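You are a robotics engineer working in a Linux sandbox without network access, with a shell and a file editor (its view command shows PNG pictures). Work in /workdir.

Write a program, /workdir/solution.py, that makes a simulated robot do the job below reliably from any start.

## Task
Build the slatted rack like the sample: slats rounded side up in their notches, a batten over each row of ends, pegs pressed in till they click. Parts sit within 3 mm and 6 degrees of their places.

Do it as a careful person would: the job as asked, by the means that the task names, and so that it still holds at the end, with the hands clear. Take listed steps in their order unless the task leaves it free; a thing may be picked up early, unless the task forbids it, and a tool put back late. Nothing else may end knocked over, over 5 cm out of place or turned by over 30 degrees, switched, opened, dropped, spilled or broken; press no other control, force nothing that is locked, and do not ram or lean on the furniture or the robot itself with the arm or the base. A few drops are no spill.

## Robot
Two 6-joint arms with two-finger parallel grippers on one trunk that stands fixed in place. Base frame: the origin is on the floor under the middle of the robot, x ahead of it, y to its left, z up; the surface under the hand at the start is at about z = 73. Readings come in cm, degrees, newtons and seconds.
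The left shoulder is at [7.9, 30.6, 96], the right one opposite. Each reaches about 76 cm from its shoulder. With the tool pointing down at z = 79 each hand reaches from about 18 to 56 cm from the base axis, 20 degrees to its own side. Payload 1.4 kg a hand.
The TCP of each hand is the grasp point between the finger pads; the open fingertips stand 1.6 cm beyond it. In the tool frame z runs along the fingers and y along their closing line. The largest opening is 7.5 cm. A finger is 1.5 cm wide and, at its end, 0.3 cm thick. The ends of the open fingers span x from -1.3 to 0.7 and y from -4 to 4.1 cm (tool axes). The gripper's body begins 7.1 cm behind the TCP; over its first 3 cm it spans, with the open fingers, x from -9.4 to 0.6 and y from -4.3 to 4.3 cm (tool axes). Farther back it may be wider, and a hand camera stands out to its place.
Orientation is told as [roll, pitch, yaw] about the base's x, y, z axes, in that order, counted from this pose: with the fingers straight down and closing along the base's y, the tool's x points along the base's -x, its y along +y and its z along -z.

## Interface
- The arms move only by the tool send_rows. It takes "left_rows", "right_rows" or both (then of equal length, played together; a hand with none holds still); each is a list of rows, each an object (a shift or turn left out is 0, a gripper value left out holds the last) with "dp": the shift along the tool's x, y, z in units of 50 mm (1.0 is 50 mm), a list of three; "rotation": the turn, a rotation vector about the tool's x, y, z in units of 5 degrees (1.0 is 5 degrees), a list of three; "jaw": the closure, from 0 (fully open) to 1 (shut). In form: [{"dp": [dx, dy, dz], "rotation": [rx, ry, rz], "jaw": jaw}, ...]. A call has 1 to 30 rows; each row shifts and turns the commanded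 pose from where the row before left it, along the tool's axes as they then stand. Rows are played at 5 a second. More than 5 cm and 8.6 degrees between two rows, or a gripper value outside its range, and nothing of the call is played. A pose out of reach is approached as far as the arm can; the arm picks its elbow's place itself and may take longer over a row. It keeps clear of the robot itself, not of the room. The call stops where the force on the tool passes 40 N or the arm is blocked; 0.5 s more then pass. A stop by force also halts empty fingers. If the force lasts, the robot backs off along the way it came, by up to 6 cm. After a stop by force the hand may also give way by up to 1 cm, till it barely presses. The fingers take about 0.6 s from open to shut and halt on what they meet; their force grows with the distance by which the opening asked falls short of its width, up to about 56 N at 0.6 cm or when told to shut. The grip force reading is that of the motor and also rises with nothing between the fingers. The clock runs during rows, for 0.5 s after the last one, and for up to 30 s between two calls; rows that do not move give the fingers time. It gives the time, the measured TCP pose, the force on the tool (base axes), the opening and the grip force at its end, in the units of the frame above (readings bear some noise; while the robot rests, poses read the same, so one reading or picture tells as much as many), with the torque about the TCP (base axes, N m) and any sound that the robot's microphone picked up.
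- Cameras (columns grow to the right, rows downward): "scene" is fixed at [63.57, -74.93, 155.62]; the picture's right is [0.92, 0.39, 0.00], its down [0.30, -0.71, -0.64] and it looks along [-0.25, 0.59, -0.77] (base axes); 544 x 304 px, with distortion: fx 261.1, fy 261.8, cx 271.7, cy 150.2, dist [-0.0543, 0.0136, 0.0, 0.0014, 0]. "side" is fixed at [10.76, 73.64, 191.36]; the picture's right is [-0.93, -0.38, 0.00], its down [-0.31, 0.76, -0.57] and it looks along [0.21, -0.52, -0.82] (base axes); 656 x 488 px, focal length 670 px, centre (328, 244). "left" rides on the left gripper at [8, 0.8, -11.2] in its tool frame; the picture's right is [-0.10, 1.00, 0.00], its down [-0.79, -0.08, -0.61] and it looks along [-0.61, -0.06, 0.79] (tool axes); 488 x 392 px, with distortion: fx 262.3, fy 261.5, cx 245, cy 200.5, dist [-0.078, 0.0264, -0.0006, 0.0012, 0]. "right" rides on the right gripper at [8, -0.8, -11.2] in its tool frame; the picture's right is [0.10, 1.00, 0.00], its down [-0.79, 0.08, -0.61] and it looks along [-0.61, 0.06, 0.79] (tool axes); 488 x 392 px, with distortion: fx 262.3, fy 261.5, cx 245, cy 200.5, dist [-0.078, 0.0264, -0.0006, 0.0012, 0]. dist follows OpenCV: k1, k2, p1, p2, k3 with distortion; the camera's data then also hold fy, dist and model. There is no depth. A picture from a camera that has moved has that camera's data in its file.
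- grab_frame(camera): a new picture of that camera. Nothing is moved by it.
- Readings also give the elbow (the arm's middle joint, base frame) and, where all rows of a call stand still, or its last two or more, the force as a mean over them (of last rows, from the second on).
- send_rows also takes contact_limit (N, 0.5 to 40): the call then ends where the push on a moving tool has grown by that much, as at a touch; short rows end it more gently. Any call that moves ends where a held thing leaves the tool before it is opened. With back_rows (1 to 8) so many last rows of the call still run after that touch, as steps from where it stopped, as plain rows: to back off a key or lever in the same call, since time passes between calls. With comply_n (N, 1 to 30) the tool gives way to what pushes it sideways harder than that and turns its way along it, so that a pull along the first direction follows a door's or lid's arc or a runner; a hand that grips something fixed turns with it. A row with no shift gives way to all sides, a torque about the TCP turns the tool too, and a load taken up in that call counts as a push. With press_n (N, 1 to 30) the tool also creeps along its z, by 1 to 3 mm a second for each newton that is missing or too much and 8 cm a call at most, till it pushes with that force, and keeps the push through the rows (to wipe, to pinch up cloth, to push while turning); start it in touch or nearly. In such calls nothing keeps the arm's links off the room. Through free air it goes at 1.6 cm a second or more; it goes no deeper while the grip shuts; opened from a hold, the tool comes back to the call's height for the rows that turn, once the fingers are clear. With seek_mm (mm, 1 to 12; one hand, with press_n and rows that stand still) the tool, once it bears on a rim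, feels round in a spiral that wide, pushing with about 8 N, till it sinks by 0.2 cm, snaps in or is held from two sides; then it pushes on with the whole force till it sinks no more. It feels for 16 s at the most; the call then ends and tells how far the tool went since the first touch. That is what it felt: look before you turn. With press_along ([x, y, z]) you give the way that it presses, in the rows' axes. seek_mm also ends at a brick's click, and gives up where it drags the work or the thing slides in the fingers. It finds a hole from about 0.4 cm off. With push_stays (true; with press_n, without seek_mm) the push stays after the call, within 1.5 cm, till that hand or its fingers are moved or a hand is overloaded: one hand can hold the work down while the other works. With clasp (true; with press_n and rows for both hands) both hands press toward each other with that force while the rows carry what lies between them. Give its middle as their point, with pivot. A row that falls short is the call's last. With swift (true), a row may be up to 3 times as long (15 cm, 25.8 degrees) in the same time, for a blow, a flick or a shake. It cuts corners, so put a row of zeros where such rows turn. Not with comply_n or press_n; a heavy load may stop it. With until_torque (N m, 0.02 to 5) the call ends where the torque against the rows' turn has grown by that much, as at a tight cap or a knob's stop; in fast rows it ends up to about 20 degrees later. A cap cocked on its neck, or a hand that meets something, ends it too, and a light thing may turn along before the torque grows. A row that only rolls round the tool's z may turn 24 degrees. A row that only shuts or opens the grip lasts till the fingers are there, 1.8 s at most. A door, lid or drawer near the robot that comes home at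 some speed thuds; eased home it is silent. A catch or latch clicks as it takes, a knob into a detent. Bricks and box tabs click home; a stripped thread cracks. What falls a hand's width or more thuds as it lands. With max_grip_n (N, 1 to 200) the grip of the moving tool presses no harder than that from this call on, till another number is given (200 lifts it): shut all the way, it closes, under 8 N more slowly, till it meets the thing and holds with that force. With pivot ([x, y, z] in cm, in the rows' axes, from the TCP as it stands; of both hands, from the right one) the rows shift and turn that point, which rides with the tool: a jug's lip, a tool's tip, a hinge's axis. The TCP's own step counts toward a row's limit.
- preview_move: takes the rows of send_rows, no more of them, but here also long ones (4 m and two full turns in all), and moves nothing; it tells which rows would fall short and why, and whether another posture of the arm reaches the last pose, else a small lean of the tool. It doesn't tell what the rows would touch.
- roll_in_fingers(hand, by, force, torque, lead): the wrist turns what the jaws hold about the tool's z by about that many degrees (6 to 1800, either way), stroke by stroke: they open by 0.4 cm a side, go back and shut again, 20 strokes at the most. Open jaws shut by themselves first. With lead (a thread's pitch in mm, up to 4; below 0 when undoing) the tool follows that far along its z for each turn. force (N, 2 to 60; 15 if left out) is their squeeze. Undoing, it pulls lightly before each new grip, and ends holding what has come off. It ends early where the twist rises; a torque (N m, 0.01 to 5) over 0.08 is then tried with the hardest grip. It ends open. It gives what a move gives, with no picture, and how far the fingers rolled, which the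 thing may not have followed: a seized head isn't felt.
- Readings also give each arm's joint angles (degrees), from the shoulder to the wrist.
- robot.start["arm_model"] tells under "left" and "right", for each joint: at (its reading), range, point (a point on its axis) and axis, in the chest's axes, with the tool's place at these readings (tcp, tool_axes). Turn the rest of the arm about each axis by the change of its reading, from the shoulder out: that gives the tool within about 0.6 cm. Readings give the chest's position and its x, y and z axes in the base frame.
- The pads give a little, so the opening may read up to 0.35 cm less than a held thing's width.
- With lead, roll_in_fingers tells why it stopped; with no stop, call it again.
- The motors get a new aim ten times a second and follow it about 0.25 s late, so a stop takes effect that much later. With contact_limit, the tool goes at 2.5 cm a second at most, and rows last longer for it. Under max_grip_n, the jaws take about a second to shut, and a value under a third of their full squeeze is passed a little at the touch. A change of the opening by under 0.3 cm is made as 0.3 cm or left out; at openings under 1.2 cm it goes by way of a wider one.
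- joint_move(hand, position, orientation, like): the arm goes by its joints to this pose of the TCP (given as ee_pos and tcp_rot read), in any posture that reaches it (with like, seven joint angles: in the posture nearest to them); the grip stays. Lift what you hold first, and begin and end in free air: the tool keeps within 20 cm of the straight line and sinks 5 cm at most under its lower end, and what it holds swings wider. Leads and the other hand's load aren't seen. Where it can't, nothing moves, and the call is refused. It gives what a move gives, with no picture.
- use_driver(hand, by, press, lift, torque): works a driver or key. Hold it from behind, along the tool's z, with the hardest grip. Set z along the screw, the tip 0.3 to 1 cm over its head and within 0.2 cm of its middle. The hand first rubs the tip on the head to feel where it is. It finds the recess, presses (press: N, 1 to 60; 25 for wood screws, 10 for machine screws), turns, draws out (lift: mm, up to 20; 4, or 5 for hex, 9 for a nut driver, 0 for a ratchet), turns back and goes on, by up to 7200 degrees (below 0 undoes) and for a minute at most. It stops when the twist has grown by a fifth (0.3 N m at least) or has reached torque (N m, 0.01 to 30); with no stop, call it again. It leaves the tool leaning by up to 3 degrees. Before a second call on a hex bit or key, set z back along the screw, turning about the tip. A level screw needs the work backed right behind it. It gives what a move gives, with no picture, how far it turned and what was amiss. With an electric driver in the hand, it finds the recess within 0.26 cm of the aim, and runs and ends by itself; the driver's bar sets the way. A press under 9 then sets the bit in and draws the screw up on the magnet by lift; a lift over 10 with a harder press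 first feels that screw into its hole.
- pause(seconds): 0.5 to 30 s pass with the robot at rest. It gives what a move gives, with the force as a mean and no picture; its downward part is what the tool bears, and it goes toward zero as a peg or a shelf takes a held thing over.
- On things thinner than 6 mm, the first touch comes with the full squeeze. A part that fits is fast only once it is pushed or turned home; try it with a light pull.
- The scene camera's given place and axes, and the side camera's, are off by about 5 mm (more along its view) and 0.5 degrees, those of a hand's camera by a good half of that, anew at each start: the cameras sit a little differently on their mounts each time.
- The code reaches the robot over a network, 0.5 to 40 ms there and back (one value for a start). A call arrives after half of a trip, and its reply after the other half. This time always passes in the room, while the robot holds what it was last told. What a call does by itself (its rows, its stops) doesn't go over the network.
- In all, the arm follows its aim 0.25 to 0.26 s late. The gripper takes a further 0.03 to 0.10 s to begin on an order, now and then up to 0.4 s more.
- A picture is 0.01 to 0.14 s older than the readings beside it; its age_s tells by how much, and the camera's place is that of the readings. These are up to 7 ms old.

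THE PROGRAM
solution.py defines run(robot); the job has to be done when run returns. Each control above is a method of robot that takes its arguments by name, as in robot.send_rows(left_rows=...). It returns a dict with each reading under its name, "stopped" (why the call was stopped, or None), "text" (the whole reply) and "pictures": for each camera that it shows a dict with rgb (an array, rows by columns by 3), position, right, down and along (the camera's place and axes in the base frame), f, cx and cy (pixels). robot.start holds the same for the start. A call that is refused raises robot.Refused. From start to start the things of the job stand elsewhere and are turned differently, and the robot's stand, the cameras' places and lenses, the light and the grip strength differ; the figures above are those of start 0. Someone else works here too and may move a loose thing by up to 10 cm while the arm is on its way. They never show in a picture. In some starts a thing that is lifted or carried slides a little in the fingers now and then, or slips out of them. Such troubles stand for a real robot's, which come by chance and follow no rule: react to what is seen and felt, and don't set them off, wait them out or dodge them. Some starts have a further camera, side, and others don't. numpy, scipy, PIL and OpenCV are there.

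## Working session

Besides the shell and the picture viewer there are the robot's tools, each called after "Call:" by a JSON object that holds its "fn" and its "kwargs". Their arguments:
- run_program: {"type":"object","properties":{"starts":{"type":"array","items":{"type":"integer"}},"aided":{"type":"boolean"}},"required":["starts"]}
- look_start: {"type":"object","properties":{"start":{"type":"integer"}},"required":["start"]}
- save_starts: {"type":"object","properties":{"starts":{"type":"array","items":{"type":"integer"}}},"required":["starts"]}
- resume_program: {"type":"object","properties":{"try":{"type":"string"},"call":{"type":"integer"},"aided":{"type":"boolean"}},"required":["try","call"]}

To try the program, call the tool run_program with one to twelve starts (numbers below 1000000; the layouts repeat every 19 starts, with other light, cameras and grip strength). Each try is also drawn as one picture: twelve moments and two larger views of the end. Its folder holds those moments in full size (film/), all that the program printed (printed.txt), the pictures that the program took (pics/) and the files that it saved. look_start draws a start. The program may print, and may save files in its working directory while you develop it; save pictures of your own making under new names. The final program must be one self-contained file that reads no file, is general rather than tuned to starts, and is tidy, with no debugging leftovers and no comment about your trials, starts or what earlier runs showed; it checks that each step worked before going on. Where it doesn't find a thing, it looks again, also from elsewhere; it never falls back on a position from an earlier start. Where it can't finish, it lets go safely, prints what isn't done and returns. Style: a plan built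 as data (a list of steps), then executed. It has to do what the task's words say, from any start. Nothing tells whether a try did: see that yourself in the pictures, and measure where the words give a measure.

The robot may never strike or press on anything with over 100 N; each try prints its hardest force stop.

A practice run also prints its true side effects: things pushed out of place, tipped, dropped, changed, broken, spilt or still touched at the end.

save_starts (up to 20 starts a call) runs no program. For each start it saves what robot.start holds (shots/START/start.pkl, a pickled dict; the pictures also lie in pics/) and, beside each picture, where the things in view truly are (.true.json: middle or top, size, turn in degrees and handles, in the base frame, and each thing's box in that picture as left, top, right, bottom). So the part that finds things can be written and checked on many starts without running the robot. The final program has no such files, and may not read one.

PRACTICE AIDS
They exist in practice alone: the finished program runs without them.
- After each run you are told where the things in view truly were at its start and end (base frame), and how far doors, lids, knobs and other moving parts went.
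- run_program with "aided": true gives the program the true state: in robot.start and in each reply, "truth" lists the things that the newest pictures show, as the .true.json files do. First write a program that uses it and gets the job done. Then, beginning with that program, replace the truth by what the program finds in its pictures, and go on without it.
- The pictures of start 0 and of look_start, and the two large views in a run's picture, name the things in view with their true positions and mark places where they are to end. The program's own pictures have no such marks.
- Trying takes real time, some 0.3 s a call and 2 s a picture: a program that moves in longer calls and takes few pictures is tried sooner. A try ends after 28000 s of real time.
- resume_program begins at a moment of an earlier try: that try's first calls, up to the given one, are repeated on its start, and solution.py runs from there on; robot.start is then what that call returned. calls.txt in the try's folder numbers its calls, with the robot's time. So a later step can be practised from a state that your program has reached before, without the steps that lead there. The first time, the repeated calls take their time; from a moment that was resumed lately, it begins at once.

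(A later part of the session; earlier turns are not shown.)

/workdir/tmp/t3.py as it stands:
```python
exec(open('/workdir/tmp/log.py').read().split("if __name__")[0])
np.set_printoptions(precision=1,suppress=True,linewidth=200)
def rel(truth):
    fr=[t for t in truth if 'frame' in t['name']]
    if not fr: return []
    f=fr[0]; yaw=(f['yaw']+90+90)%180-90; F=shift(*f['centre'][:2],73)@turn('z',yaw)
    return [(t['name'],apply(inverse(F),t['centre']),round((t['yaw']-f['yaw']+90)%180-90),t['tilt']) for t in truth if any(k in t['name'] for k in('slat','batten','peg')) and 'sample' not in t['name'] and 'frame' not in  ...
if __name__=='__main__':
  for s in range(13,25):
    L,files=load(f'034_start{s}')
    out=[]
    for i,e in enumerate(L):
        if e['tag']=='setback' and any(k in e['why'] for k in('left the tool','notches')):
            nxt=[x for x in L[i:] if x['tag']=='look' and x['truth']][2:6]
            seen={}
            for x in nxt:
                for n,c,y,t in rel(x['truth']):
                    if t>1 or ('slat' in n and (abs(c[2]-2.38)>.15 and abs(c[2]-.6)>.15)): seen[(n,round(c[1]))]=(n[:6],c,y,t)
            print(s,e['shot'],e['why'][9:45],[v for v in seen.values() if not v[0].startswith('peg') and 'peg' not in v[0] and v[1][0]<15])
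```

```bash
cd /workdir && cat src/f_steps.py
```

```text
# ---------------------------------------------------------------- taking and putting down

HOVER, SPARE = 4.5, 1.3
TIPS, FINGER_ENDS = np.array([(0, 0, 1.6), (3, 0, 1.6), (0, 3, 1.6)]), box((-1.1, 0.6), [0], [1.6])
WRIST_AND_TIPS, TRUNK_X = np.vstack([TIPS, (0, 0, -15)]), 18


class Grip:
    """A way to take a lying thing: where along it, and how the hand is turned and leant.

    The fingertips go to a height above the thing's origin. A grip that is askew turns the thing.
    """

    def __init__(self, width, along, yaw, lean, height, cost, skew=0):
        self.width, self.pad, self.yaw, self.lean = width, np.array([along, 0, 0]), yaw, lean
        self.height, self.cost, self.skew = height, cost, skew
        self.opening = width + SPARE + abs(skew) / 16

    def tool(self, thing):
        tool = hand_pose((0, 0, 0), heading(thing.pose) + self.yaw + self.skew, self.lean)
        lowest, pad = apply(tool, ONE_FINGER.corners)[:, 2].min(), apply(thing.pose, self.pad)
        tool[:3, 3] = pad - apply(tool, (-0.2, 0, 0.9))
        tool[2, 3] = pad[2] + self.height - lowest
        return tool

    def load(self, thing, tool=None):
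        """The thing in tool axes, once the closing fingers have squared and centred it."""
        pad = apply(thing.pose, self.pad)
        turned_thing = shift(*pad) @ turn("z", self.skew) @ shift(*-pad) @ thing.pose
        held = inverse(self.tool(thing) if tool is None else tool) @ turned_thing
        held[1, :3] = held[1, :3].round()
        rotation = squared_up(held[:3, :3])
        return Thing(thing.kind, pose(rotation, (held[0, 3], -rotation[1] @ self.pad, held[2, 3])))


def slat_grips(width, ends):
    """Grips near the end that points to the camera, so that the slat stays in view."""
    return [Grip(width, sign * along, yaw, lean, 0.1, cost + abs(lean - 22) ** 2 / 60 + abs(skew) / 2, skew)
            for sign, yaw in ((-1, 0), (1, 180)) for along, cost, skew in ends
            for lean in (12, 22, 32, 42, 50)]


SLAT_KINDS = ("green slat", "pale slat")
GRIPS = {kind: slat_grips(WIDTH[kind], ((4, 0, 0), (5, 1, 0), (7.5, 5, 0))) for kind in SLAT_KINDS}
GRIPS["batten"] = [Grip(WIDTH["batten"], along, yaw, lean, 0.2, abs(lean - 20) / 10)
                   for along, yaw in ((-10.5, 0), (10.5, 180)) for lean in (10, 20, 30, 40)]
GRIPS["peg"] = [Grip(WIDTH["peg"], -0.45, yaw, lean, -0.85, cost)
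                for yaw, lean, cost in ((180, -39, 0), (180, -30, 1), (180, -10, 3), (180, 10, 5),
                                        (0, -30, 5), (0, -10, 3), (0, 10, 3), (0, 30, 5))]
# Grips that serve only to lay a thing elsewhere.
ROUGH_GRIPS = {kind: slat_grips(WIDTH[kind], ((0, 0, 0), (7.5, 5, 25), (7.5, 5, -25)))
               for kind in SLAT_KINDS}
ROUGH_GRIPS["batten"] = [Grip(WIDTH["batten"], along, yaw, lean, 0.2, 5)
                         for along in (-5, 0, 5) for yaw in (0, 180) for lean in (0, 20, 40)]
ROUGH_GRIPS["peg"] = [Grip(WIDTH["peg"], -0.45, 180, 30, -0.85, 5)] + [
    Grip(PEG_HEAD + PEG_TIP, (PEG_TIP - PEG_HEAD) / 2, yaw, lean, -0.7, 18)
    for yaw in (90, 270) for lean in (-10, 10, 25, 38)]


def above(where, height=HOVER):
    return shift(z=height) @ where


def cheapest(options):
    """The option with the least cost (its first entry), or None if none is possible."""
    return min((o for o in options if o and o[0] < np.inf), key=lambda o: o[0], default=None)


def strain(arm, room, tool, opening):
    """How awkward a pose is for an arm, the more so if it failed there; infinite if impossible."""
    q = arm.joints_for(tool)
    if q is None:
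        return np.inf
    body, fingers = apply(tool, HAND_BODY), apply(tool, finger_points(opening))
    body_gap = min(room.solid_gap(body), body[:, 2].min() - room.table)
    finger_gap = room.solid_gap(fingers)
    if body_gap < 0.4 or finger_gap < 0.05 or (hovering := arm.joints_for(above(tool))) is None:
        return np.inf
    cramp = max(0, 9 - min(arm.slack(q), arm.slack(hovering) + 2)) ** 2 / 5
    tightness = 3 * max(0, 1 - body_gap) + 8 * max(0, 0.4 - finger_gap)
    clutter = 8 * np.clip(0.4 - room.clutter_gap(np.vstack([body, fingers])), 0, 2.5)
    apart = [norm(apply(tool - old, WRIST_AND_TIPS), axis=1).max() for old in arm.tried]
    failures = 6 * np.exp(-(np.array(apart) / 3) ** 2).sum()
    return cramp + tightness + clutter + failures + 2 * max(0, TRUNK_X - body[:, 0].min())


def takes(room, thing, ways):
    """Those of the ways (cost, arm, grip) in which a thing can be taken, with their whole cost."""
    for cost, arm, grip in ways:
        cost += strain(arm, room, grip.tool(thing), grip.opening)
        if cost < np.inf:
            yield cost, arm, grip


def see_loose(bench, arm, thing, slip):
    """Looks at a loose thing and notes where it lies."""
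    sight, doubt = arm.look(), lying_doubt(thing.kind, slip)
    seen = fit([sight], thing, bench.things([thing]), doubt, 20 if slip > 0.3 else 7)
    if seen.score < (0.2 if thing.kind == "peg" else 0.35):
        bench.mirages.append(thing)
        raise Setback(f"the {thing.kind} is not where it was")
    thing.pose = seen.pose
    return sight


def rest_peg(peg, sight, floor):
    """Corrects what one sight tells badly, a peg's tilt and distance, by how it rests on a floor."""
    seen = -np.degrees(np.arcsin(peg.pose[2, 0]))
    tilt = min(PEG_RESTS, key=lambda rest: abs(rest - seen))
    height = floor - apply(turn("y", tilt), peg.shape.corners)[:, 2].min()
    ray = peg.centre - sight.pose[:3, 3]
    note("tilt", tilt=seen, dz=height - peg.centre[2], at=peg.centre)
    peg.pose = shift(*ray / ray[2] * (height - peg.centre[2])) @ peg.pose @ turn("y", tilt - seen)


def pick(bench, arm, thing, grip):
    arm.tried.append(grip.tool(thing))
    travel(bench, arm, above(grip.tool(thing)), grip.opening)
    see_loose(bench, arm, thing, 0.7)
    arm.move([above(grip.tool(thing), 2.4)], EASY)
    sight = see_loose(bench, arm, thing, 0.3)
    arm.settle(above(grip.tool(thing), 0.5), TIPS, 0.2)
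    arm.move([above(grip.tool(thing), -0.7 * (thing.kind == "peg"))], touching=True)
    if thing.kind == "peg":
        rest_peg(thing, sight, apply(arm.tool, FINGER_ENDS)[:, 2].min())
    arm.grip(0)
    if not grip.width - 0.5 < arm.opening < grip.width + 0.2:
        arm.grip(grip.opening)
        raise Setback(f"the fingers missed the {thing.kind}")
    bench.loose.remove(thing)
    arm.load, arm.origin = grip.load(thing, arm.tool), arm.tool
    arm.move([above(arm.tool, 1), above(arm.tool)], 0.3)
    see_load(bench, arm, arm.look(), settled=False)


def see_load(bench, arm, sight, settled=True):
    """Notes how the load lies in the fingers, seeking farther if it seems to have slid.

    Tells whether it was seen, as far as it should be in view.
    """
    held, others = Thing(arm.load.kind, sight.tool @ arm.load.pose), bench.things()
    seen = fit([sight], held, others, (0.1, 0.03, 0.1, 0.3, 0.5, 0.1), 4) if settled else held
    if settled and seen.certainty is None:
        return True
    if seen.score < 0.6:
        tilt, swings = (0.7, [0]) if held.kind == "peg" else (3, (0, 6, -6, 14, -14, 25, -25))
        guesses = (sight.tool @ shift(z=1) @ turn("y", swing) @ shift(z=-1) @ arm.load.pose
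                   for swing in swings)
        slid = best_of((fit([sight], Thing(held.kind, guess), others, (0.3, 0.1, 0.3, 1, tilt, 0.7), 10)
                        for guess in guesses), 0.5)
        seen = slid if slid.score > seen.score + 0.15 else seen
    if held.kind == "peg":
        camera = sight.pose[:3, 3]
        ray = seen.centre - camera
        seen.pose[:3, 3] = camera + ray * norm(held.centre - camera) / norm(ray)
    if seen.score > 0.2:
        arm.load.pose = inverse(sight.tool) @ seen.pose
    return seen.score > 0.2


def let_go(arm, spare=SPARE):
    """Opens the fingers and lifts them clear; gives the load as it then lies."""
    thing = Thing(arm.load.kind, arm.tool @ arm.load.pose, 1.0)
    arm.load = None
    arm.grip(arm.opening + 0.1 + spare)
    arm.move([above(arm.tool, 1.8), above(arm.tool)], 0.3, touching=True)
    return thing


def laying(bench, load, spot):
    """The tool's pose when it lays its load down as the thing at a spot lies."""
    tool = spot.pose @ inverse(load.pose)
    points = apply(tool, np.vstack([apply(load.pose, load.shape.corners), FINGER_ENDS]))
    return above(tool, bench.table - points[:, 2].min())


def put_down(bench, arm, tool):
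    travel(bench, arm, above(tool))
    arm.move([above(tool, 0.6)], 0.3)
    arm.move([above(tool, -0.1)], touching=True)
    bench.loose.append(let_go(arm))


def free_spots(bench, room, kind, near):
    """A thing of this kind laid in turn at each free spot of the table, the nearest first."""
    spots = floor_grid(WORK_AREA, 4, 1).reshape(-1, 3)
    spots = sorted(spots[(spots @ bench.outline.T).max(1) < -3, :2], key=lambda s: norm(s - near[:2]))
    for (x, y), yaw in itertools.product(spots, range(0, 360, 30)):
        thing = bench.lying(kind, x, y, yaw)
        points = apply(thing.pose, thing.shape.points[::4])
        on_table = (np.c_[points[:, :2], np.ones(len(points))] @ bench.outline.T).max() < 0
        in_frame = (abs(apply(inverse(bench.frame.pose), thing.centre)[:2]) < FRAME_HALF).all()
        if on_table and not in_frame and min(room.solid_gap(points), room.clutter_gap(points)) > 2:
            yield thing


def handier_spot(bench, thing, wanted):
    """The cheapest way (cost, arm, grip, thing, spot) to lay a thing where a wanted way takes it.

    If there is none, it is the way to bring the thing between the two arms.
    """
    room = Room(bench, [thing])
    ways = [(grip.cost / 3, arm, grip) for arm in bench.arms
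            for grip in GRIPS[thing.kind] + ROUGH_GRIPS[thing.kind]]
    ways = sorted(takes(room, thing, ways), key=lambda way: way[0])[:6]
    front, options = apply(bench.frame.pose, (-FRAME_HALF[0] - 5, 0, 0)), []
    for spot in itertools.islice(free_spots(bench, room, thing.kind, front), 600 * bool(ways)):
        then = cheapest(takes(room, spot, wanted))
        if then or not options:
            first = cheapest((cost + strain(arm, room, laying(bench, grip.load(thing), spot), grip.opening),
                              arm, grip) for cost, arm, grip in ways)
            options += [(first[0] + (then[0] if then else 100), *first[1:], thing, spot)] if first else []
        if len(options) > 12:
            break
    return cheapest(options)


def best_seat(bench, arm, room, seats, load):
    """The seat (of the pairs of cost and pose) to which an arm best brings a load."""
    held = inverse(load.pose)
    return cheapest((cost + strain(arm, room, bench.frame.pose @ seat @ held, WIDTH[load.kind]), seat)
                    for cost, seat in seats)


def fetch(bench, kind, seats):
    """Takes a part so that one of the seats is in reach, laying it handier first if that pays."""
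    room, model = Room(bench, bench.loose), bench.lying(kind, 0, 0, 0)
    wanted = [(grip.cost + seat[0], arm, grip) for grip in GRIPS[kind] for arm in bench.arms
              if (seat := best_seat(bench, arm, room, seats, grip.load(model)))]
    wanted.sort(key=lambda way: way[0])
    for relays in range(4):
        parts = sorted((t for t in bench.loose if t.kind == kind), key=lambda t: t.centre[1])
        way = cheapest((cost + 2 * rank + 20 * (thing.score < SURE), arm, grip, thing)
                       for rank, thing in enumerate(parts)
                       for cost, arm, grip in takes(Room(bench, [thing]), thing, wanted))
        relay = None
        if wanted and (not way or way[0] > wanted[0][0] + 10 + 10 * relays):
            relay = cheapest(handier_spot(bench, thing, wanted[:5]) for thing in parts[:-3:-1])
        if relay and (not way or relay[0] + 8 < way[0]):
            _, arm, grip, thing, spot = relay
            note("relay", side=arm.side, cost=relay[0], direct=way and way[0], yaw=grip.yaw, lean=grip.lean, skew=grip.skew, at=thing.centre, to=spot.centre, heading=heading(spot.pose))
            pick(bench, arm, thing, grip)
            put_down(bench, arm, laying(bench, arm.load, spot))
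        elif way:
            _, arm, grip, thing = way
            note("fetch", side=arm.side, cost=way[0], least=wanted[0][0], along=grip.pad[0], yaw=grip.yaw, lean=grip.lean, at=thing.centre)
            pick(bench, arm, thing, grip)
            seat = best_seat(bench, arm, Room(bench), seats, arm.load)
            if not seat:
                raise Setback(f"the {kind} lies badly in the fingers")
            arm.tried.append(holding_at(bench, arm, seat[1]))
            return arm, seat[1]
        else:
            break
    raise Setback(f"no {kind} can be brought to its place")


# ---------------------------------------------------------------- working by eye

def see_frame(bench, sight, moved=None):
    """Fits the frame, together with the battens on it unless they have just been moved."""
    riding = [place for place in BATTEN_PLACES if place is not moved]
    seen = fit_frame(bench, sight, bench.frame.pose, (0.5, 0.5, 0.4, 1.2, 1.2, 1.2), 10, riding)
    if seen.score < 0.25:
        raise Setback("the frame is not where it was")
    bench.frame.pose = seen.pose


def watch(bench, arm):
    """Looks at the frame and the load together; gives the load's pose in the frame's axes."""
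    sight = arm.look()
    see_frame(bench, sight)
    if not see_load(bench, arm, sight):
        raise Setback(f"the {arm.load.kind} is not to be seen in the fingers")
    return inverse(bench.frame.pose) @ sight.tool @ arm.load.pose


def holding_at(bench, arm, where):
    """The tool's pose when its load is at a pose in the frame's axes."""
    return bench.frame.pose @ where @ inverse(arm.load.pose)


def steer(bench, arm, where, points, tolerance):
    """Brings these points of the load to where they belong, by eye."""
    for _ in range(3):
        now = watch(bench, arm)
        note("steer", miss=apply(now, points) - apply(where, points))
        if within(tolerance, now, where, points):
            return
        arm.settle(holding_at(bench, arm, where), apply(arm.load.pose, points), 0.8 * np.array(tolerance))


# ---------------------------------------------------------------- the slats

SLAT_ENDS, NOTCH_DEPTH = box((-SLAT_HALF, SLAT_HALF), [0], [0]), FRAME_TOP - NOTCH_FLOOR


def seat_slat(bench, place):
    """Dips the near end into its notch, draws it against the wall and lowers the far end."""
    arm, seat = fetch(bench, place.kind, [(0, above(place.pose, 0.4) @ turn("z", flip)) for flip in (0, 180)])

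    def slat(ahead, near, far):
        slope = turn("y", np.degrees((near - far) / (2 * SLAT_HALF)))
        return shift(ahead, 0, (near + far) / 2) @ place.pose @ slope @ pose(seat[:3, :3])

    start = slat(0.4, NOTCH_DEPTH + 0.4, NOTCH_DEPTH + 1.5)
    travel(bench, arm, holding_at(bench, arm, above(start, 1.5)))
    for _ in range(5):
        steer(bench, arm, start, SLAT_ENDS, (0.35, 0.15, 0.3))
        way = (slat(0.4, 0.5, NOTCH_DEPTH + 0.4), slat(-0.5, 0.5, NOTCH_DEPTH + 0.4),
               slat(-0.5, 0.35, 0), slat(0, 0.15, 0.1))
        arm.move([holding_at(bench, arm, where) for where in way], touching=True)
        miss = apply(watch(bench, arm), SLAT_ENDS) - apply(slat(0, 0, 0), SLAT_ENDS)
        note("peck", miss=miss)
        if miss[:, 2].max() < NOTCH_DEPTH - 0.4:
            break
        arm.move([holding_at(bench, arm, where) for where in (way[0], start)], touching=True)
    else:
        raise Setback("the slat does not go into its notches")
    let_go(arm, 0.5)
    bench.built[place] = place.pose
    sight = arm.look()
    see_frame(bench, sight)
    seen = see_built(bench, [sight], place, (0.2, 0.2, 0.3, 3, 2, 1), 10)
    note("seated", miss=apply(bench.built[place], SLAT_ENDS) - apply(place.pose, SLAT_ENDS))
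    if not seen or not within((0.8, 0.5, 0.7), bench.built[place], place.pose, SLAT_ENDS):
        del bench.built[place]
        raise Setback(f"the {place.name} does not lie in its notches")


# ---------------------------------------------------------------- the battens

BATTEN_HOLES = box((-HOLE_Y, HOLE_Y), [0], [0])
FINGERTIP = Shape(finger_solids(0, FINGER[:2]), (1, 1, 1), gap=0.1)
VANTAGES = [((-7, 0, 16), -15, 3), ((-9, 3, 16), -20, 8), ((-12, 8, 15), -25, 15), ((-16, 10, 13), -25, 25)]
PUSH_Y = 11.6                    # between the two outermost slats


def batten_holes(bench, place):
    """Where the right and the left hole of a batten are, in the frame's axes."""
    holes = apply(bench.built[place], BATTEN_HOLES)
    return holes[holes[:, 1].argsort()]


def move_holes(bench, place, holes):
    """Notes that a batten has been moved so that its holes are about here."""
    along = holes[1] - holes[0]
    bench.built[place] = shift(*holes.mean(0)) @ turn("z", np.degrees(np.arctan2(along[1], along[0])))


def survey_batten(bench, arm, place, slip, far_off=False):
    """Notes how a batten lies, from where the camera has the whole frame in view."""
    bench.level_frame()
    room, vantages = Room(bench), [bench.frame.pose @ sided(arm, *where) for where in VANTAGES]
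    costs = [rank + strain(arm, room, tool, 0) for rank, tool in enumerate(vantages)]
    travel(bench, arm, vantages[np.argmin(costs)])
    sight = arm.look()
    if far_off:
        bench.frame.pose = best_of([seek_frame(bench, sight, 1), bench.frame]).pose
    for doubt, reach in ((slip, 20 if slip > 0.3 else 7), (0.1, 3)):
        see_frame(bench, sight, place)
        if not see_built(bench, [sight], place, (doubt, doubt, 0.02, 0.1, 0.05, 3 * doubt), reach):
            raise Setback(f"the {place.name} is not where it was")
    note("batten", miss=batten_holes(bench, place) - apply(place.pose, BATTEN_HOLES))


def touching_pose(point, way, yaw, lean):
    """The tool's pose when its shut fingertips, going this way, meet a point of a batten's side."""
    tool = hand_pose((0, 0, 0), yaw, lean)
    tips = apply(tool, FINGERTIP.corners[FINGERTIP.corners[:, 2] > 1])
    tip = tips[tips @ way > (tips @ way).max() - 0.2].mean(0)
    points = apply(tool, FINGERTIP.points) - tip
    overhang = (points[points[:, 2] < BATTEN_TOP / 2] @ way).max()
    return shift(*point - tip - overhang * way) @ tool


def next_push(bench, place):
    """The point, direction and length of the push that a batten needs most, in the frame's axes."""
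    holes = batten_holes(bench, place) + (0, 0, BATTEN_TOP / 2)
    lack = apply(place.pose, BATTEN_HOLES) - holes
    along = (holes[1] - holes[0]) / (2 * HOLE_Y)
    end = abs(lack[:, 0]).argmax()
    if abs(lack[end, 0]) < min(0.5, abs(lack[0, 1])):
        way = along * np.sign(lack[0, 1])
        return holes.mean(0) - BATTEN_HALF * way, way, abs(lack[0, 1])
    way = np.array([along[1], -along[0], 0]) * np.sign(lack[end, 0])
    side = holes[end] - way * WIDTH["batten"] / 2
    point = side + along * (np.sign(side[1]) * PUSH_Y - side[1]) / along[1]
    length = min(abs(lack[end, 0]), abs(lack[1 - end, 0]) + 2.5)
    return point, np.array([np.sign(way[0]), 0, 0]), length * (HOLE_Y + PUSH_Y) / (2 * HOLE_Y)


def shove(bench, place, point, way, length):
    """Pushes on a batten's side with shut fingers; gives the arm and how far it got."""
    def stroke(yaw, lean):
        touch = touching_pose(point, way, yaw, lean)
        return [bench.frame.pose @ shift(*way * distance) @ touch for distance in (-0.7, length)]

    room = Room(bench, [place])
    best = cheapest((sum(strain(arm, room, tool, 0) for tool in stroke(yaw, lean)) + (abs(yaw) + lean) / 20,
                     arm, yaw, lean)
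                    for arm in bench.arms for yaw in range(-30, 31, 15) for lean in (8, 20, 30, 40, 50))
    if not best:
        raise Setback(f"the {place.name} is out of reach")
    _, arm, yaw, lean = best
    note("push", side=arm.side, cost=best[0], yaw=yaw, lean=lean, point=point, way=way, length=length)
    travel(bench, arm, above(stroke(yaw, lean)[0], 2.5), 0)
    see_frame(bench, arm.look())
    start, end = stroke(yaw, lean)
    arm.settle(start, TIPS[:1], 0.15)
    shares = np.linspace(0, 1 - 0.05 / (length + 0.7), 2 + int(length / 3))[1:]
    arm.move([blend(start, end, share) for share in shares], touching=length > 1)
    lack = apply(end - arm.tool, TIPS[0]) @ bench.frame.pose[:3, :3] @ way
    back = blend(end, start, (0.7 + max(lack, 0)) / (length + 0.7))
    arm.move([back, above(back, 2.5)], 0.3)
    return arm, length - lack


def push_batten(bench, place):
    point, way, length = next_push(bench, place)
    arm, length = shove(bench, place, point, way, length)
    holes = batten_holes(bench, place)
    levered = (holes[:, 1] * point[1] > 0) * 2 * HOLE_Y / (HOLE_Y + PUSH_Y)
    shares = np.ones(2) if abs(way[1]) > 0.5 else levered
    move_holes(bench, place, holes + shares[:, None] * length * way)
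    survey_batten(bench, arm, place, 0.5)


def is_over_holes(bench, place, tolerance=0.6):
    if place not in bench.built:
        return False
    return abs(batten_holes(bench, place) - apply(place.pose, BATTEN_HOLES)).max() < tolerance


def lay_batten(bench, place):
    """Lays a batten across the frame as near to its place as the hand reaches, and pushes it home."""
    if place not in bench.built:
        shorts = np.arange(0, 13, 1.5) if place.pose[0, 3] > 0 else [0]
        arm, seat = fetch(bench, "batten", [(short / 2, shift(-short, 0, 0.1) @ place.pose @ turn("z", flip))
                                            for short in shorts for flip in (0, 180)])
        travel(bench, arm, holding_at(bench, arm, above(seat, 2.5)))
        steer(bench, arm, above(seat, 0.4), BATTEN_HOLES, (0.2, 0.2, 0.4))
        arm.move([holding_at(bench, arm, above(seat, -0.2))], touching=True)
        let_go(arm)
        bench.built[place] = above(seat, -0.1)
        survey_batten(bench, arm, place, 0.3)
    for pushes in range(24):
        if is_over_holes(bench, place, 0.3 if pushes < 14 else 0.45):
            return
        push_batten(bench, place)
    raise Setback(f"the {place.name} does not come over its holes")


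# ---------------------------------------------------------------- the pegs

PEG_POINT = np.array([(PEG_TIP, 0, 0)])
DECK = FRAME_TOP + BATTEN_TOP


FEELING = [(0, 0), (0, 0)] + [(0.25 * np.cos(angle), 0.25 * np.sin(angle)) for angle in np.arange(5) * 2.5]
ENTERED, HOME = BATTEN_TOP + 0.5, PEG_TIP - PEG_HEAD            # depths of a peg's tip
FORCES, GIVE = (2, 4, 6, 9, 12, 15, 18, 21, 24, 27, 30, 33), 0.033     # N; cm per N


def bear_down(arm, point, enough):
    """Pushes straight down harder and harder till it is enough, and eases off again."""
    most = arm.strength(arm.q, point)
    for force in np.minimum(FORCES, most):
        arm.push(point, force)
        if enough(force) or force == most:
            break
    for share in (0.5, 0):
        arm.push(point, share * force)


def tip_depth(bench, arm):
    """How far below the top of the battens the tip of a held peg is."""
    tip = apply(inverse(bench.frame.pose) @ arm.tool @ arm.load.pose, PEG_POINT)[0]
    note("tip", at=np.r_[abs(tip[:2]) - (HOLE_X, HOLE_Y), tip[2] - DECK], F=arm.reply[arm.side + "_ft_force"])
    return DECK - tip[2]


def set_peg(bench, place):
    """Leads a peg's tip into the batten's hole, feels for the frame's hole and pushes it in."""
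    batten, = place.rests_on
    survey_batten(bench, bench.arms[0], batten, 0.4)
    arm, seat = fetch(bench, "peg", [(0, above(place.pose, 0.25) @ turn("x", angle)) for angle in range(0, 360, 15)])
    note("seat", strength=arm.strength(arm.joints_for(holding_at(bench, arm, seat)), apply(arm.load.pose, PEG_POINT[0])), yaw=heading(holding_at(bench, arm, seat) @ FINGERS_DOWN), q=np.degrees(arm.joints_for(holding_at(bench, arm, seat))))
    socket, end = place.pose[:2, 3], int(place.pose[1, 3] > 0)
    ahead = (seat @ inverse(arm.load.pose))[:2, 2]

    def peg(spot, depth):
        return pose(seat[:3, :3], (*spot, DECK + PEG_TIP - depth))

    def bring(spot, *depths):
        arm.move([holding_at(bench, arm, peg(spot, depths[0]))], touching=True)
        arm.settle(holding_at(bench, arm, peg(spot, depths[0])), apply(arm.load.pose, PEG_POINT), (0.15, 0.15, 0.3))
        arm.move([holding_at(bench, arm, peg(spot, depths[1]))], touching=True)

    def finds_hole(hole):
        for error in np.outer((0, 0.35, -0.35), ahead / norm(ahead)):
            bring(hole + error, -0.6, 0.95)
            if tip_depth(bench, arm) > 0.45:
                return finds_socket(socket + 0.8 * error)
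            arm.move([above(arm.tool, 0.9)], touching=True)

    def finds_socket(middle):
        holes = batten_holes(bench, batten)
        holes[end, :2] = socket
        move_holes(bench, batten, holes)
        for number, offset in enumerate(FEELING):
            def enough(force):
                depth = tip_depth(bench, arm) - GIVE * force
                return arm.clicked or depth > HOME - 0.2 or (force > 12 + 2 * number and depth < ENTERED - 0.15)

            bring(middle + offset, 0.7, 1.4)
            bear_down(arm, apply(arm.load.pose, PEG_POINT[0]), enough)
            if tip_depth(bench, arm) > ENTERED:
                return True

    arm.clicked = False
    for _ in range(3):
        hole = batten_holes(bench, batten)[end, :2]
        travel(bench, arm, holding_at(bench, arm, peg(hole, -2.5)))
        steer(bench, arm, peg(hole, -0.6), PEG_POINT, (0.15, 0.15, 0.25))
        if finds_hole(hole):
            break
        arm.move([above(arm.tool, 1), above(arm.tool, 2.5)], touching=True)
        survey_batten(bench, arm, batten, 0.5)
    else:
        raise Setback("the peg does not go into its hole")
    note("home", clicked=arm.clicked, error=apply(inverse(arm.load.pose) @ inverse(arm.tool) @ bench.frame.pose, (*socket, DECK - HOME))[0:3] - PEG_POINT[0], tool=(inverse(arm.tool) @ bench.frame.pose)[:3, :3] @ (np.r_[socket, DECK - HOME] - apply(inverse(bench.frame.pose) @ arm.tool @ arm.load.pose, PEG_POINT)[0]))
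    if arm.clicked:
        bench.clicked.add(place)
    bench.built[place] = peg(socket, HOME if arm.clicked else tip_depth(bench, arm))
    let_go(arm)
    see_peg(bench, arm, place)


def see_peg(bench, arm, place):
    """Looks at a peg in its hole; gives how far its head stands off the batten."""
    sight = arm.look()
    see_frame(bench, sight)
    see_built(bench, [sight], place, (0.2, 0.1, 0.1, 1, 1, 1), 7)
    note("peg", miss=bench.built[place][:3, 3] - place.pose[:3, 3])
    return bench.built[place][2, 3] - place.pose[2, 3]


def press_peg(bench, place):
    """Presses on a peg's head with shut fingers, harder and harder till it clicks."""
    room = Room(bench, [place])

    def pressing(yaw, lean):
        head = apply(bench.built[place], (-PEG_HEAD, 0, 0))
        return bench.frame.pose @ hand_pose(head, yaw, lean) @ shift(-0.45, 0, -1.6)

    best = cheapest((strain(arm, room, above(pressing(yaw, lean), -0.8), 0) + abs(lean - 10) / 5 + abs(yaw) / 60, arm, yaw, lean)
                    for arm in bench.arms for yaw in range(-45, 46, 15) for lean in (10, 16, 22, 28, 35, 42))
    if not best:
        raise Setback(f"the {place.name} is out of reach")
    _, arm, yaw, lean = best
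    note("press", strength=arm.strength(arm.joints_for(pressing(yaw, lean)), (0.45, 0, 1.6)), side=arm.side, cost=best[0], yaw=yaw, lean=lean)
    arm.tried.append(pressing(yaw, lean))
    travel(bench, arm, above(pressing(yaw, lean), 2.5), 0)
    see_peg(bench, arm, place)
    arm.settle(above(pressing(yaw, lean), 0.4), TIPS[:1], (0.15, 0.15, 0.3))
    arm.move([above(pressing(yaw, lean), -0.3)], touching=True)
    arm.clicked = False

    def enough(force):
        note("pushed", force=force, at=apply(inverse(bench.frame.pose) @ arm.tool, (0.45, 0, 1.6)) - place.pose[:3, 3], F=arm.reply[arm.side + "_ft_force"], c=arm.clicked)
        return arm.clicked

    bear_down(arm, (0.45, 0, 1.6), enough)
    arm.move([above(arm.tool, 1), above(pressing(yaw, lean), 2.5)], 0.3, touching=True)
    if not arm.clicked and see_peg(bench, arm, place) > 0.25:
        raise Setback(f"the {place.name} did not click")
    bench.clicked.add(place)
    bench.built[place] = place.pose


# ---------------------------------------------------------------- the frame

FIRM_REACH, LEEWAY = 56.0, 4.0       # of a hand that presses hard; of the frame on the table


def excess_reach(bench):
    """How far the pegs that have yet to click stand beyond where a hand presses hard."""
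    heads = [apply(bench.frame.pose, p.pose[:3, 3]) for p in PEG_PLACES if p not in bench.clicked]
    return max((min(norm((head - arm.chain.points[0])[:2]) for arm in bench.arms) for head in heads),
               default=0) - FIRM_REACH


def slide_rack(bench, place, distance):
    """Slides the pinned rack away from the robot, or toward it, by the middle of a batten."""
    way = np.array([np.sign(distance), 0, 0])
    point = bench.built[place][:3, 3] + (0, 0, BATTEN_TOP / 2) - way * WIDTH["batten"] / 2
    arm, length = shove(bench, place, point, way, abs(distance))
    bench.frame.pose = bench.frame.pose @ shift(*way * length)
    bench.drawn -= way[0] * length
    survey_batten(bench, arm, place, 0.3, far_off=True)


def draw_rack_near(bench, place):
    slide_rack(bench, place, -excess_reach(bench) - 3)


def push_rack_back(bench, place):
    slide_rack(bench, place, bench.drawn - 1)
```

```bash
cd /workdir && cat src/g_plan.py src/x_dev.py tmp/mk.py tmp/ed.py
```

```text
# ---------------------------------------------------------------- the plan

def is_stuck(bench, arm):
    """Whether a held peg may be in one of the frame's holes."""
    tip = abs(apply(inverse(bench.frame.pose) @ arm.tool @ arm.load.pose, PEG_POINT)[0])
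    return norm(tip[:2] - (HOLE_X, HOLE_Y)) < 1.5 and tip[2] < FRAME_TOP - 0.2


def lay_aside(bench, arm):
    """Puts what an arm holds on the nearest free spot of the table, or else back where it lay."""
    room = Room(bench)
    tools = (laying(bench, arm.load, spot) for spot in free_spots(bench, room, arm.load.kind, arm.tool[:3, 3]))
    easy = (tool for tool in tools if strain(arm, room, tool, arm.opening + SPARE) < 5)
    put_down(bench, arm, next(easy, arm.origin))


def clear_hands(bench):
    """Lays down whatever is held and parks both arms."""
    for arm in bench.arms:
        if arm.load and (arm.opening < 0.5 or (arm.load.kind == "peg" and is_stuck(bench, arm))):
            arm.load = None
            arm.grip(arm.opening + SPARE)
        if arm.aim is None or arm.tool[2, 3] < bench.table + 9:
            arm.back_off(bench.table + 12)
        if arm.load:
            lay_aside(bench, arm)
    for arm in bench.arms:
        if bench.site is None:
            arm.go_by_joints(arm.parking)
        else:
            travel(bench, arm, arm.parking)


def is_in(bench, place):
    return place in bench.built


def is_laid(bench, place):
    """Whether a batten is over its holes, or pinned by a peg at each of them."""
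    pegs = [peg for peg in PEG_PLACES if place in peg.rests_on]
    return is_over_holes(bench, place) or all(peg in bench.clicked for peg in pegs)


def has_clicked(bench, place):
    return place in bench.clicked


def is_near(bench, _):
    return excess_reach(bench) < 0


def is_back(bench, _):
    return bench.drawn < LEEWAY


# Each step is an action, the place that it works on, and the test of whether it is done.
PLAN = ([(seat_slat, place, is_in) for place in SLAT_PLACES]
        + [(lay_batten, place, is_laid) for place in BATTEN_PLACES]
        + [(set_peg, place, is_in) for place in PEG_PLACES]
        + [(draw_rack_near, BATTEN_PLACES[1], is_near)]
        + [(press_peg, place, has_clicked) for place in PEG_PLACES]
        + [(push_rack_back, BATTEN_PLACES[1], is_back)])
PATIENCE = 6                         # rounds that may pass without getting further


def steps_left(bench):
    if bench.frame is None:
        return [step[:2] for step in PLAN]
    return [(action, place) for action, place, is_done in PLAN if not is_done(bench, place)]


def work_round(bench):
    """Takes stock and does the steps that are left; tells whether there were none."""
    clear_hands(bench)
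    take_stock(bench)
    for count in range(2 * len(PLAN)):
        if not steps_left(bench):
            return count == 0
        action, place = steps_left(bench)[0]
        action(bench, place)
        bench.level_frame()
        for arm in bench.arms:
            arm.tried = []


def run(robot):
    """Works through the plan till a fresh look finds every step done."""
    bench, fewest, idle_rounds = Bench(robot), len(PLAN), 0
    while idle_rounds < PATIENCE:
        try:
            if work_round(bench):
                break
        except (Setback, robot.Refused) as setback:
            print("Setback:", setback)
        left = len(steps_left(bench))
        fewest, idle_rounds = min(fewest, left), 0 if left < fewest else idle_rounds + 1
    for _ in range(3):
        try:
            clear_hands(bench)
            break
        except (Setback, robot.Refused) as setback:
            print("Setback:", setback)
    undone = [f"{action.__name__} ({place.name})" for action, place in steps_left(bench)]
    print("Not done: " + ", ".join(undone) if undone else "The rack is built.")
import pickle, time, traceback
LOG, SHOTS = [], [0]
def note(tag, **kw):
    LOG.append(dict(tag=tag, shot=SHOTS[0], **kw))
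def dump():
    pickle.dump(LOG, open('log.pkl', 'wb'))
_look, _fit, _send, _reach = Arm.look, fit, Arm.send, Arm.reach
def look(self):
    s = _look(self); SHOTS[0] += 1; s.number = SHOTS[0]
    note('look', real=time.time(), side=self.side, q=s.q, drive=s.drive, opening=s.opening, truth=self.reply.get('truth'))
    return s
def fit(views, thing, others, doubt, reach, riders=()):
    v = views[0]; seen = _fit(views, thing, others, doubt, reach, riders)
    note('fit', number=v.number, side=v.arm.side, view=v.pose, mount=v.arm.errors.mount(), opening=v.opening, kind=thing.kind, guess=thing.pose, pose=seen.pose,
         score=seen.score, certainty=seen.certainty, others=[(o.kind, o.pose) for o in others], doubt=doubt, reach=reach, riders=[(o.kind, o.pose) for o in riders])
    return seen
def send(self, rows, **options):
    try: _send(self, rows, **options)
    finally:
        r = self.reply; text = [l for l in r['text'].split('\n') if not l.startswith(('left_', 'right_', 'chest', 'clock', 'stops so far'))]
        note('send', side=self.side, rows=len(rows), clock=r['clock'], q=self.q, aim=self.aim, tool=self.tool, opening=self.opening, force=r[self.side + '_ft_force'], text=text, truth=r.get('truth'))
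def reach(self, goals, pace, opening=None, touching=False):
    q0 = self.q; _reach(self, goals, pace, opening, touching)
    note('reach', side=self.side, q0=q0, goal=goals[-1], q=self.q, drive=self.drive, lead=self.lead.copy(), pace=pace, touching=touching, miss=self.tool[:3, 3] - self.errors.tool(goals[-1])[:3, 3])
Arm.look, Arm.send, Arm.reach = look, send, reach
CALLS, STATE = [0], None
class Counting:
    def __init__(self, robot): self.robot, self.start, self.Refused = robot, robot.start, robot.Refused
    def __getattr__(self, name):
        def call(**kw):
            CALLS[0] += 1; return getattr(self.robot, name)(**kw)
        return call
def state_of(b):
    return dict(call=CALLS[0], arms=[(a.errors.values, a.lead.copy(), a.drive) for a in b.arms], frame=b.frame.pose, built={p.name: w for p, w in b.built.items()}, loose=[(t.kind, t.pose) for t in b.loose], table=b.table, outline=b.outline, clicked=[p.name for p in b.clicked], site=b.site, drawn=b.drawn)
_Bench, _stock, _run, _print = Bench, take_stock, run, print
def Bench(robot):
    b = _Bench(robot)
    if STATE:
        named = {p.name: p for p in PLACES}
        for a, (values, lead, drive) in zip(b.arms, STATE['arms']): a.errors.values, a.lead, a.drive = values, lead, drive
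        b.frame, b.built = Thing('frame', STATE['frame']), {named[n]: w for n, w in STATE['built'].items()}
        b.clicked = {named[n] for n in STATE.get('clicked', [])}
        b.loose, b.table, b.outline = [Thing(*t) for t in STATE['loose']], STATE['table'], STATE['outline']
        b.site, b.drawn = STATE.get('site', STATE['frame']), STATE.get('drawn', 0)
    return b
def take_stock(bench):
    _stock(bench)
    note('stock', table=bench.table, clutter=bench.clutter, things=[(t.kind, t.pose, t.score) for t in bench.things()], errors=[a.errors.values for a in bench.arms])
    _print(f'[stock {SHOTS[0]}: {len(bench.loose)}+{len(bench.built)}]', end=' ')
def logged(step):
    def call(bench, *what):
        note('place', name=step.__name__ + ' ' + what[0].name, state=state_of(bench)); step(bench, *what); pass
    call.__name__ = step.__name__; return call
PLAN = [(logged(step), *what) for step, *what in PLAN]
def print(*a):
    note('setback', why=' '.join(map(str, a))); _print('|', SHOTS[0], *[str(x).replace('Setback:', '').replace('the ', '')[-200:].split('; commanded')[0].split('hand): ')[-1][:50] for x in a], end='| ')
def run(robot):
    note('start', start=robot.start); CALLS[0] = STATE['call'] if STATE else 0
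    try: _run(Counting(robot))
    except Exception: _print(traceback.format_exc()[-900:])
    finally: dump()
"""python tmp/mk.py [RUN 'step name' [nth]] [extra.py]: builds the dev solution.py"""
import sys,glob,pickle
args=[a for a in sys.argv[1:] if not a.endswith('.py')]
s=''.join(open(f).read() for f in sorted(glob.glob('/workdir/src/[a-x]_*.py')))
if args:
    d=(glob.glob(f'/workdir/runs/{args[0]}') or sorted(glob.glob(f'/workdir/runs/{args[0]}*')))[0]; L=pickle.load(open(d+'/log.pkl','rb'))
    st=[e for e in L if e['tag']=='place' and e['name'].startswith(args[1])][int(args[2]) if len(args)>2 else 0]['state']
    s+=f"STATE = pickle.loads({pickle.dumps(st)!r})\n"; print('resume',d.split('/')[-1],'call',st['call'])
s+=''.join(open(a).read() for a in sys.argv[1:] if a.endswith('.py'))
compile(s,'solution.py','exec'); open('/workdir/solution.py','w').write(s)
def edit(p,*pairs):
    p='/workdir/src/'+p+'.py'; s=open(p).read()
    for a,b in pairs:
        assert s.count(a)>=1,(p,a[:60]); s=s.replace(a,b)
    open(p,'w').write(s)
def between(p,a,b,new):
    p='/workdir/src/'+p+'.py'; s=open(p).read(); i=s.index(a); j=s.index(b,i) if b else len(s); open(p,'w').write(s[:i]+new+s[j:])
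```

```bash
cd /workdir && cat tmp/log.py tmp/sh.py && ls tmp | tr '\n' ' ' && ls runs | tail -20 | tr '\n' ' '; df -h /workdir | tail -1
```

```text
"""python tmp/log.py RUN list FROM TO [tags] | show N N N ... [k=2 crop=..]"""
exec(open('/workdir/tmp/lib.py').read())
def note(*a,**k): pass
def load(run):
    d=(glob.glob(f'runs/{run}') or sorted(glob.glob(f'runs/{run}*')))[0]; L=pickle.load(open(d+'/log.pkl','rb'))
    files=[f for f in sorted(glob.glob(d+'/pics/*.png'),key=lambda f:int(os.path.basename(f).split('_')[0])) if not os.path.basename(f).startswith('000_')]
    n=max(e['shot'] for e in L); return L,files[-n:] if n else []
def picture(f):
    j=json.load(open(f[:-4]+'.json')); j['rgb']=cv2.imread(f)[:,:,::-1].copy(); return j
def view_of(e,files):
    v=View(picture(files[e['number']-1]),e['view']); Mi=inverse(e['mount'])
    if e['kind']!='fingertips': v.hidden=v.cover([apply(Mi,s) for s in finger_solids(e['opening'],FINGER)+[PALM]])
    return v
def d6(a,b): return untwist(inverse(a)@b)*[1,1,1,57.3,57.3,57.3]
def line(e):
    t=e['tag']
    if t=='fit': return f"fit {e['kind']} {e['score']:.2f} d{d6(e['guess'],e['pose'])} at {e['pose'][:3,3]}"
    if t=='send': return f"send {e['side']} {e['rows']} t{e['clock']} {e['tool'][:3,3]} o{e['opening']} F{e['force']} {e['text'] or ''}"
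    if t=='reach': return f"reach {e['side']} miss{e['miss']} want{np.degrees(e['goal']-e['q0'])} lack{np.degrees(e['goal']-e['q'])} {'touch' if e['touching'] else ''}"
    if t in('look','start','stock'): return t
    return t+' '+' '.join(f"{k}={np.round(v,2).tolist() if isinstance(v,(np.ndarray,float)) else v}" for k,v in e.items() if k not in('tag','shot','grip','truth','state'))
def shown(run,n,k=1,crop=None,refit=False):
    L,files=load(run)
    es=[e for e in L if e['tag']=='fit' and e['number']==n]; last={e['kind']:e for e in es}
    if not es: im=cv2.resize(picture(files[n-1])['rgb'],None,fx=k,fy=k)
    else:
        v=view_of(es[0],files); things=[Thing(e['kind'],e['pose']) for e in last.values()]
        if refit:
            things=[fit([v],Thing(e['kind'],e['guess']),[Thing(*o) for o in e['others']],e['doubt'],e['reach'],[Thing(*o) for o in e['riders']]) for e in last.values()]
            print(run,n,[(t.kind,round(e['score'],2),round(float(t.score),2)) for t,e in zip(things,last.values())])
        others=[Thing(k,p) for k,p in es[-1]['others'] if not any(k==t.kind and norm(p[:3,3]-t.centre)<1.5 for t in things)]
        im=draw(v,things,others,k,crop,True).copy()
    cv2.putText(im,f'{run} {n}',(5,20),0,.6,(255,255,255),2); return im
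if __name__=='__main__':
    L,files=load(sys.argv[1])
    if sys.argv[2]=='list':
        for e in L:
            if int(sys.argv[3])<=e['shot']<=int(sys.argv[4]) and (e['tag'] in sys.argv[5:] or (len(sys.argv)<6 and e['tag']!='look')): print(e['shot'],line(e))
    else:
        opt=dict(k=1,crop=None,cols=3); ims=[]
        for a in sys.argv[3:]:
            if '=' in a: opt[a.split('=')[0]]=eval(a.split('=')[1])
        for a in sys.argv[3:]:
            if '=' in a: continue
            es=[e for e in L if e['tag']=='fit' and e['number']==int(a)]; last={}
            for e in es: last[e['kind']]=e
            if not es:
                im=cv2.resize(picture(files[int(a)-1])['rgb'],None,fx=opt['k'],fy=opt['k'],interpolation=cv2.INTER_CUBIC); c=opt['crop']; k=opt['k']
                ims.append(im[c[1]*k:c[3]*k,c[0]*k:c[2]*k] if c else im); continue
            v=view_of(es[0],files); things=[Thing(e['kind'],e['pose']) for e in last.values()]
            things+=[Thing(k,e['pose']@inverse(e['guess'])@p) for e in last.values() for k,p in e.get('riders',[]) if not any(k==t.kind and norm(p[:3,3]-t.centre)<1.5 for t in things)]
            others=[Thing(k,p) for k,p in es[-1]['others'] if not any(k==t.kind and norm(p[:3,3]-t.centre)<1.5 for t in things)]
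            im=draw(v,things,others,opt['k'],opt['crop'],True).copy(); cv2.putText(im,a,(5,20),0,.6,(255,255,255),2); ims.append(im)
        mosaic(ims,min(opt['cols'],len(ims)))
"""python tmp/sh.py RUN:N ... [k=1 cols=3]"""
exec(open('/workdir/tmp/log.py').read().split("if __name__")[0])
opt=dict(k=1,cols=3,crop=None,refit=False)
for a in sys.argv[1:]:
    if '=' in a: opt[a.split('=')[0]]=eval(a.split('=')[1])
ims=[]
for a in sys.argv[1:]:
    if ':' in a:
        run,ns=a.split(':')
        ims+=[shown(run,int(n),opt['k'],opt['crop'],opt['refit']) for n in ns.split(',')]
mosaic(ims,min(opt['cols'],len(ims)))
a.png b.png bench_fit.py blk.py blk2.py c_vision_old.py cal.py cal_008_start1.pkl cal_008_start14.pkl cal_008_start2.pkl cal_008_start6.pkl cal_008_start9.pkl dry.py e.py e1.py e2.py ed.py far.py fit1.py fits.pkl fits2.pkl found.pkl g1.py g2.py g3.py geo.py geofit.py lay.py lefta.png leftb.png lib.py log.py ls.py m.py mk.py o1.txt o2.txt p1.py p2.py pr.py pr2.py press.py probe.py r.py r1.py rect.py refit.py righta.png rightb.png rows.pkl scores.py sh.py sidea.png sideb.png src_022 src_033 src_034 stock.py str.py t.py t1.py t10.py t11.py t12.py t13.py t14.py t2.py t3.py t4.py t5.py t6.py t7.py t8.py t9.py zoom.py 027_start8 027_start9 028_start10 029_start1 030_start1 031_start1 032_start1 033_start1 034_start13 034_start14 034_start15 034_start16 034_start17 034_start18 034_start19 034_start20 034_start21 034_start22 034_start23 034_start24 /dev/vda        252G  3.8G   78G   5% /
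```

```bash
cd /workdir && cat tmp/t5.py tmp/stock.py tmp/dry.py | head -150
```

```text
exec(open('/workdir/tmp/t3.py').read().split("if __name__=='__main__'")[0])
np.set_printoptions(precision=2,suppress=True,linewidth=200)
def seq(run,a,b):
    L,files=load(run); print('==',run)
    for e in L:
        if a<=e['shot']<=b:
            if e['tag']=='look': truth=e['truth']
            if e['tag']=='fit' and 'slat' in e['kind']:
                t=min((t for t in truth if 'slat' in t['name']),key=lambda t:norm(t['centre']-e['pose'][:3,3]))
                print(e['shot'],'fit %.2f'%e['score'],e['reach'],'est tilt %.1f'%np.degrees(np.arcsin(e['pose'][2,0])),'guess %.1f'%np.degrees(np.arcsin(e['guess'][2,0])),'true',t['tilt'],t['foot_top_z'],'d',np.array(t['centre'])-apply(e['pose'],(0,0,.6)))
            if e['tag'] in('steer','peck','seated','fetch'): print(e['shot'],line(e)[:110])
a=sys.argv[1:]
for i in range(0,len(a),3): seq(a[i],int(a[i+1]),int(a[i+2]))
"""python tmp/stock.py RUN [all]: redoes list_loose_parts on the logged lookouts of stocks and compares with the truth"""
exec(open('/workdir/tmp/log.py').read().split("if __name__")[0])
from multiprocessing import Pool
def stocks(run):
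    L,files=load(run); out=[]; last=0
    for i,e in enumerate(L):
        if e['tag']!='stock': continue
        j=max([k for k in range(i) if L[k]['tag'] in('setback','place','start','stock')])
        views={}
        for f in L[j:i]:
            if f['tag']=='fit' and f['kind']=='frame' and tuple(f['doubt'])[0]==.4: views[f['number']]=f
        for f in L[j:i]:
            if f['tag']=='fit' and f['kind']!='frame' and f['number'] in views: views[f['number']]=dict(f,kind='frame')
        tr={}
        for f in L[j:i]:
            if f['tag']=='look' and f.get('truth'):
                for t in f['truth']: tr[t['name'],tuple(t['centre'])]=t
        out.append((e,views,list(tr.values())))
    return out,files
def bench_of(e):
    b=Bench.__new__(Bench); th=[Thing(*t) for t in e['things']]; b.frame=th[0]; b.site=b.frame.pose; b.table=e['table']; b.loose=[]; b.built={}; b.clicked=set(); b.mirages=[]
    for t in th[1:]:
        w=inverse(b.frame.pose)@t.pose
        p=[p for p in PLACES if p.kind==t.kind and norm(p.pose[:3,3]-w[:3,3])<1.5]
        if p: b.built[p[0]]=w
    return b
def one(run):
    out,files=stocks(run); res=[]
    for e,views,tr in (out if len(sys.argv)>2 else out[:1]):
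        b=bench_of(e); sights=[view_of(f,files) for f in views.values()]; log=[]
        globals()['note']=lambda tag,**k: log.append(k)
        t0=time.time(); list_loose_parts(b,sights); truth=true_things(tr); txt=''
        A=b.frame.pose@inverse([t for t in truth if t.kind=='frame'][0].pose)
        for t in truth: t.pose=A@t.pose
        def true(k): return any(t.kind==k['kind'] and norm(t.centre[:2]-(k['x'],k['y']))<3.2 for t in truth)
        for t in truth:
            if t.kind!='frame' and not any(s.kind==t.kind and norm(s.centre[:2]-t.centre[:2])<3.2 for s in b.things()): txt+=f' MISS {t.kind}{t.centre[:2]}'
        for s in b.loose:
            if not any(s.kind==t.kind and norm(s.centre[:2]-t.centre[:2])<3.2 for t in truth): txt+=f' FALSE {s.kind}{s.centre[:2]}'
        res.append((run,e['shot'],txt,[(k['kind'],true(k),k['likelihood'],k['score'],k['x'],k['y']) for k in log],time.time()-t0))
    return res
if __name__=='__main__':
    R=sum(Pool(2).map(one,[d.split('/')[1] for d in sorted(glob.glob(f'runs/{sys.argv[1]}*'))]),[])
    for r in R:
        if r[2]: print(r[0],r[1],r[2])
    print('time',np.mean([r[4] for r in R]))
    for kind in ('batten','green slat','pale slat','peg'):
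        for ok in(True,False):
            v=sorted([(c[2]*(.5+c[3]),c[2],c[3],c[4],c[5],r[0].split('start')[1]) for r in R for c in r[3] if c[0]==kind and c[1]==ok],reverse=not ok)
            print(kind,ok,len(v),' '.join(f'{m:.2f}({l:.2f},{s:.2f}|{n}:{x:.0f},{y:.0f})' for m,l,s,x,y,n in v[:5]))
"""python tmp/dry.py [starts]: runs the plan without the robot, on true places"""
exec(open('/workdir/tmp/log.py').read().split("if __name__")[0])
from multiprocessing import Pool
import traceback
class R:
    class Refused(Exception): pass
    def __init__(s,st): s.start=st
    def grab_frame(s,camera): return s.start
OUT=[]
def note(tag,**k):
    if tag in('fetch','relay','push','press','seat'): OUT.append((tag,k))
def reach(self,goals,pace,opening=None,touching=False):
    assert all(g is not None for g in goals); self.q=goals[-1]; self.aim=self.q; self.drive=0
    if opening is not None: self.opening=opening
Arm.reach=reach
Arm.look=lambda s:None
def _grip(s,o): s.opening=o if o else s.width
Arm.grip=_grip
_pick=pick
def pick(b,arm,t,g): arm.width=g.width-.1; _pick(b,arm,t,g)
def _gbj(s,T): s.q=s.aim=s.chain.solve(T,s.q)[0]
Arm.go_by_joints=_gbj
Arm.back_off=lambda s,h:_gbj(s,s.parking)
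see_loose=rest_peg=see_frame=lambda *a,**k:None
see_load=see_built=lambda *a,**k:True
seek_frame=lambda b,*a:b.frame
def watch(b,arm): return inverse(b.frame.pose)@arm.tool@arm.load.pose
def bear_down(arm,point,enough): arm.clicked=arm.strength(arm.q,point)>23
_depth=tip_depth
def tip_depth(b,arm): return max(_depth(b,arm),1.7)
def see_peg(*a): return 1
def one(s):
    OUT.clear(); t0=time.time()
    st=pickle.load(open(f'shots/{s}/start.pkl','rb')); b=Bench(R(st)); tr={}
    for f in glob.glob(f'shots/{s}/pics/*.true.json'):
        for t in json.load(open(f))['things']: tr[(t['name'],tuple(t['centre']))]=t
    things=true_things(tr.values())
    b.frame=[t for t in things if t.kind=='frame'][0]; b.site=b.frame.pose
    rng=np.random.default_rng(s+SEED)
    b.loose=[b.lying(t.kind,*t.centre[:2],heading(t.pose) if t.kind!='peg' else rng.uniform(0,360)) for t in things if t.kind!='frame']
    for t in b.loose: t.score=1
    b.outline=ConvexHull(np.vstack([apply(t.pose,t.shape.corners) for t in b.things()])[:,:2]).equations
    if 1<=s<=12 and s!=2:
        c=([e for e in load(f'027_start{s}')[0] if e['tag']=='stock'][0]['clutter']==0).astype(np.uint8)
        b.clutter=(cv2.distanceTransform(1-c,cv2.DIST_L2,3)-cv2.distanceTransform(c,cv2.DIST_L2,3))*.5
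    for a in b.arms:
        a.go_by_joints(a.parking)
        for L in sum(LOOKOUTS,[]): assert np.degrees(a.joints_for(sided(a,*L))[3])<76,(L,np.degrees(a.joints_for(sided(a,*L))))
    txt=f'{s} ({len(b.loose)}):'; fails=0
    while steps_left(b) and fails<3:
        action,place=steps_left(b)[0]; n=len(OUT)
        try: action(b,place); b.arms[0].tried=[]; b.arms[1].tried=[]
        except Setback as e:
            txt+=f' !!{place.name}: {e}!!'; fails+=1; clear_hands(b)
        for tag,k in OUT[n:]:
            if tag=='fetch': txt+=f" {k['side'][0]}{k['lean']}/{k['cost']:.0f}"
            if tag=='relay': txt+=f" [{k['side'][0]}{k['lean']},{k['skew']}/{k['cost']:.0f}]"
            if tag=='push': txt+=f" ({k['length']:.0f})" if k['cost']<15 else f" ({k['length']:.0f}/{k['cost']:.0f})"
            if tag=='press': txt+=f" P{k['lean']}:{k['strength']}"
            if tag=='seat': txt+=f":{k['strength']}"
    return txt+f' {time.time()-t0:.0f}s'
SEED=int(os.environ.get('SEED',0))
if __name__=='__main__':
    for t in Pool(2).imap(one,[int(a) for a in sys.argv[1:]] or range(19)): print(t,flush=True)
```

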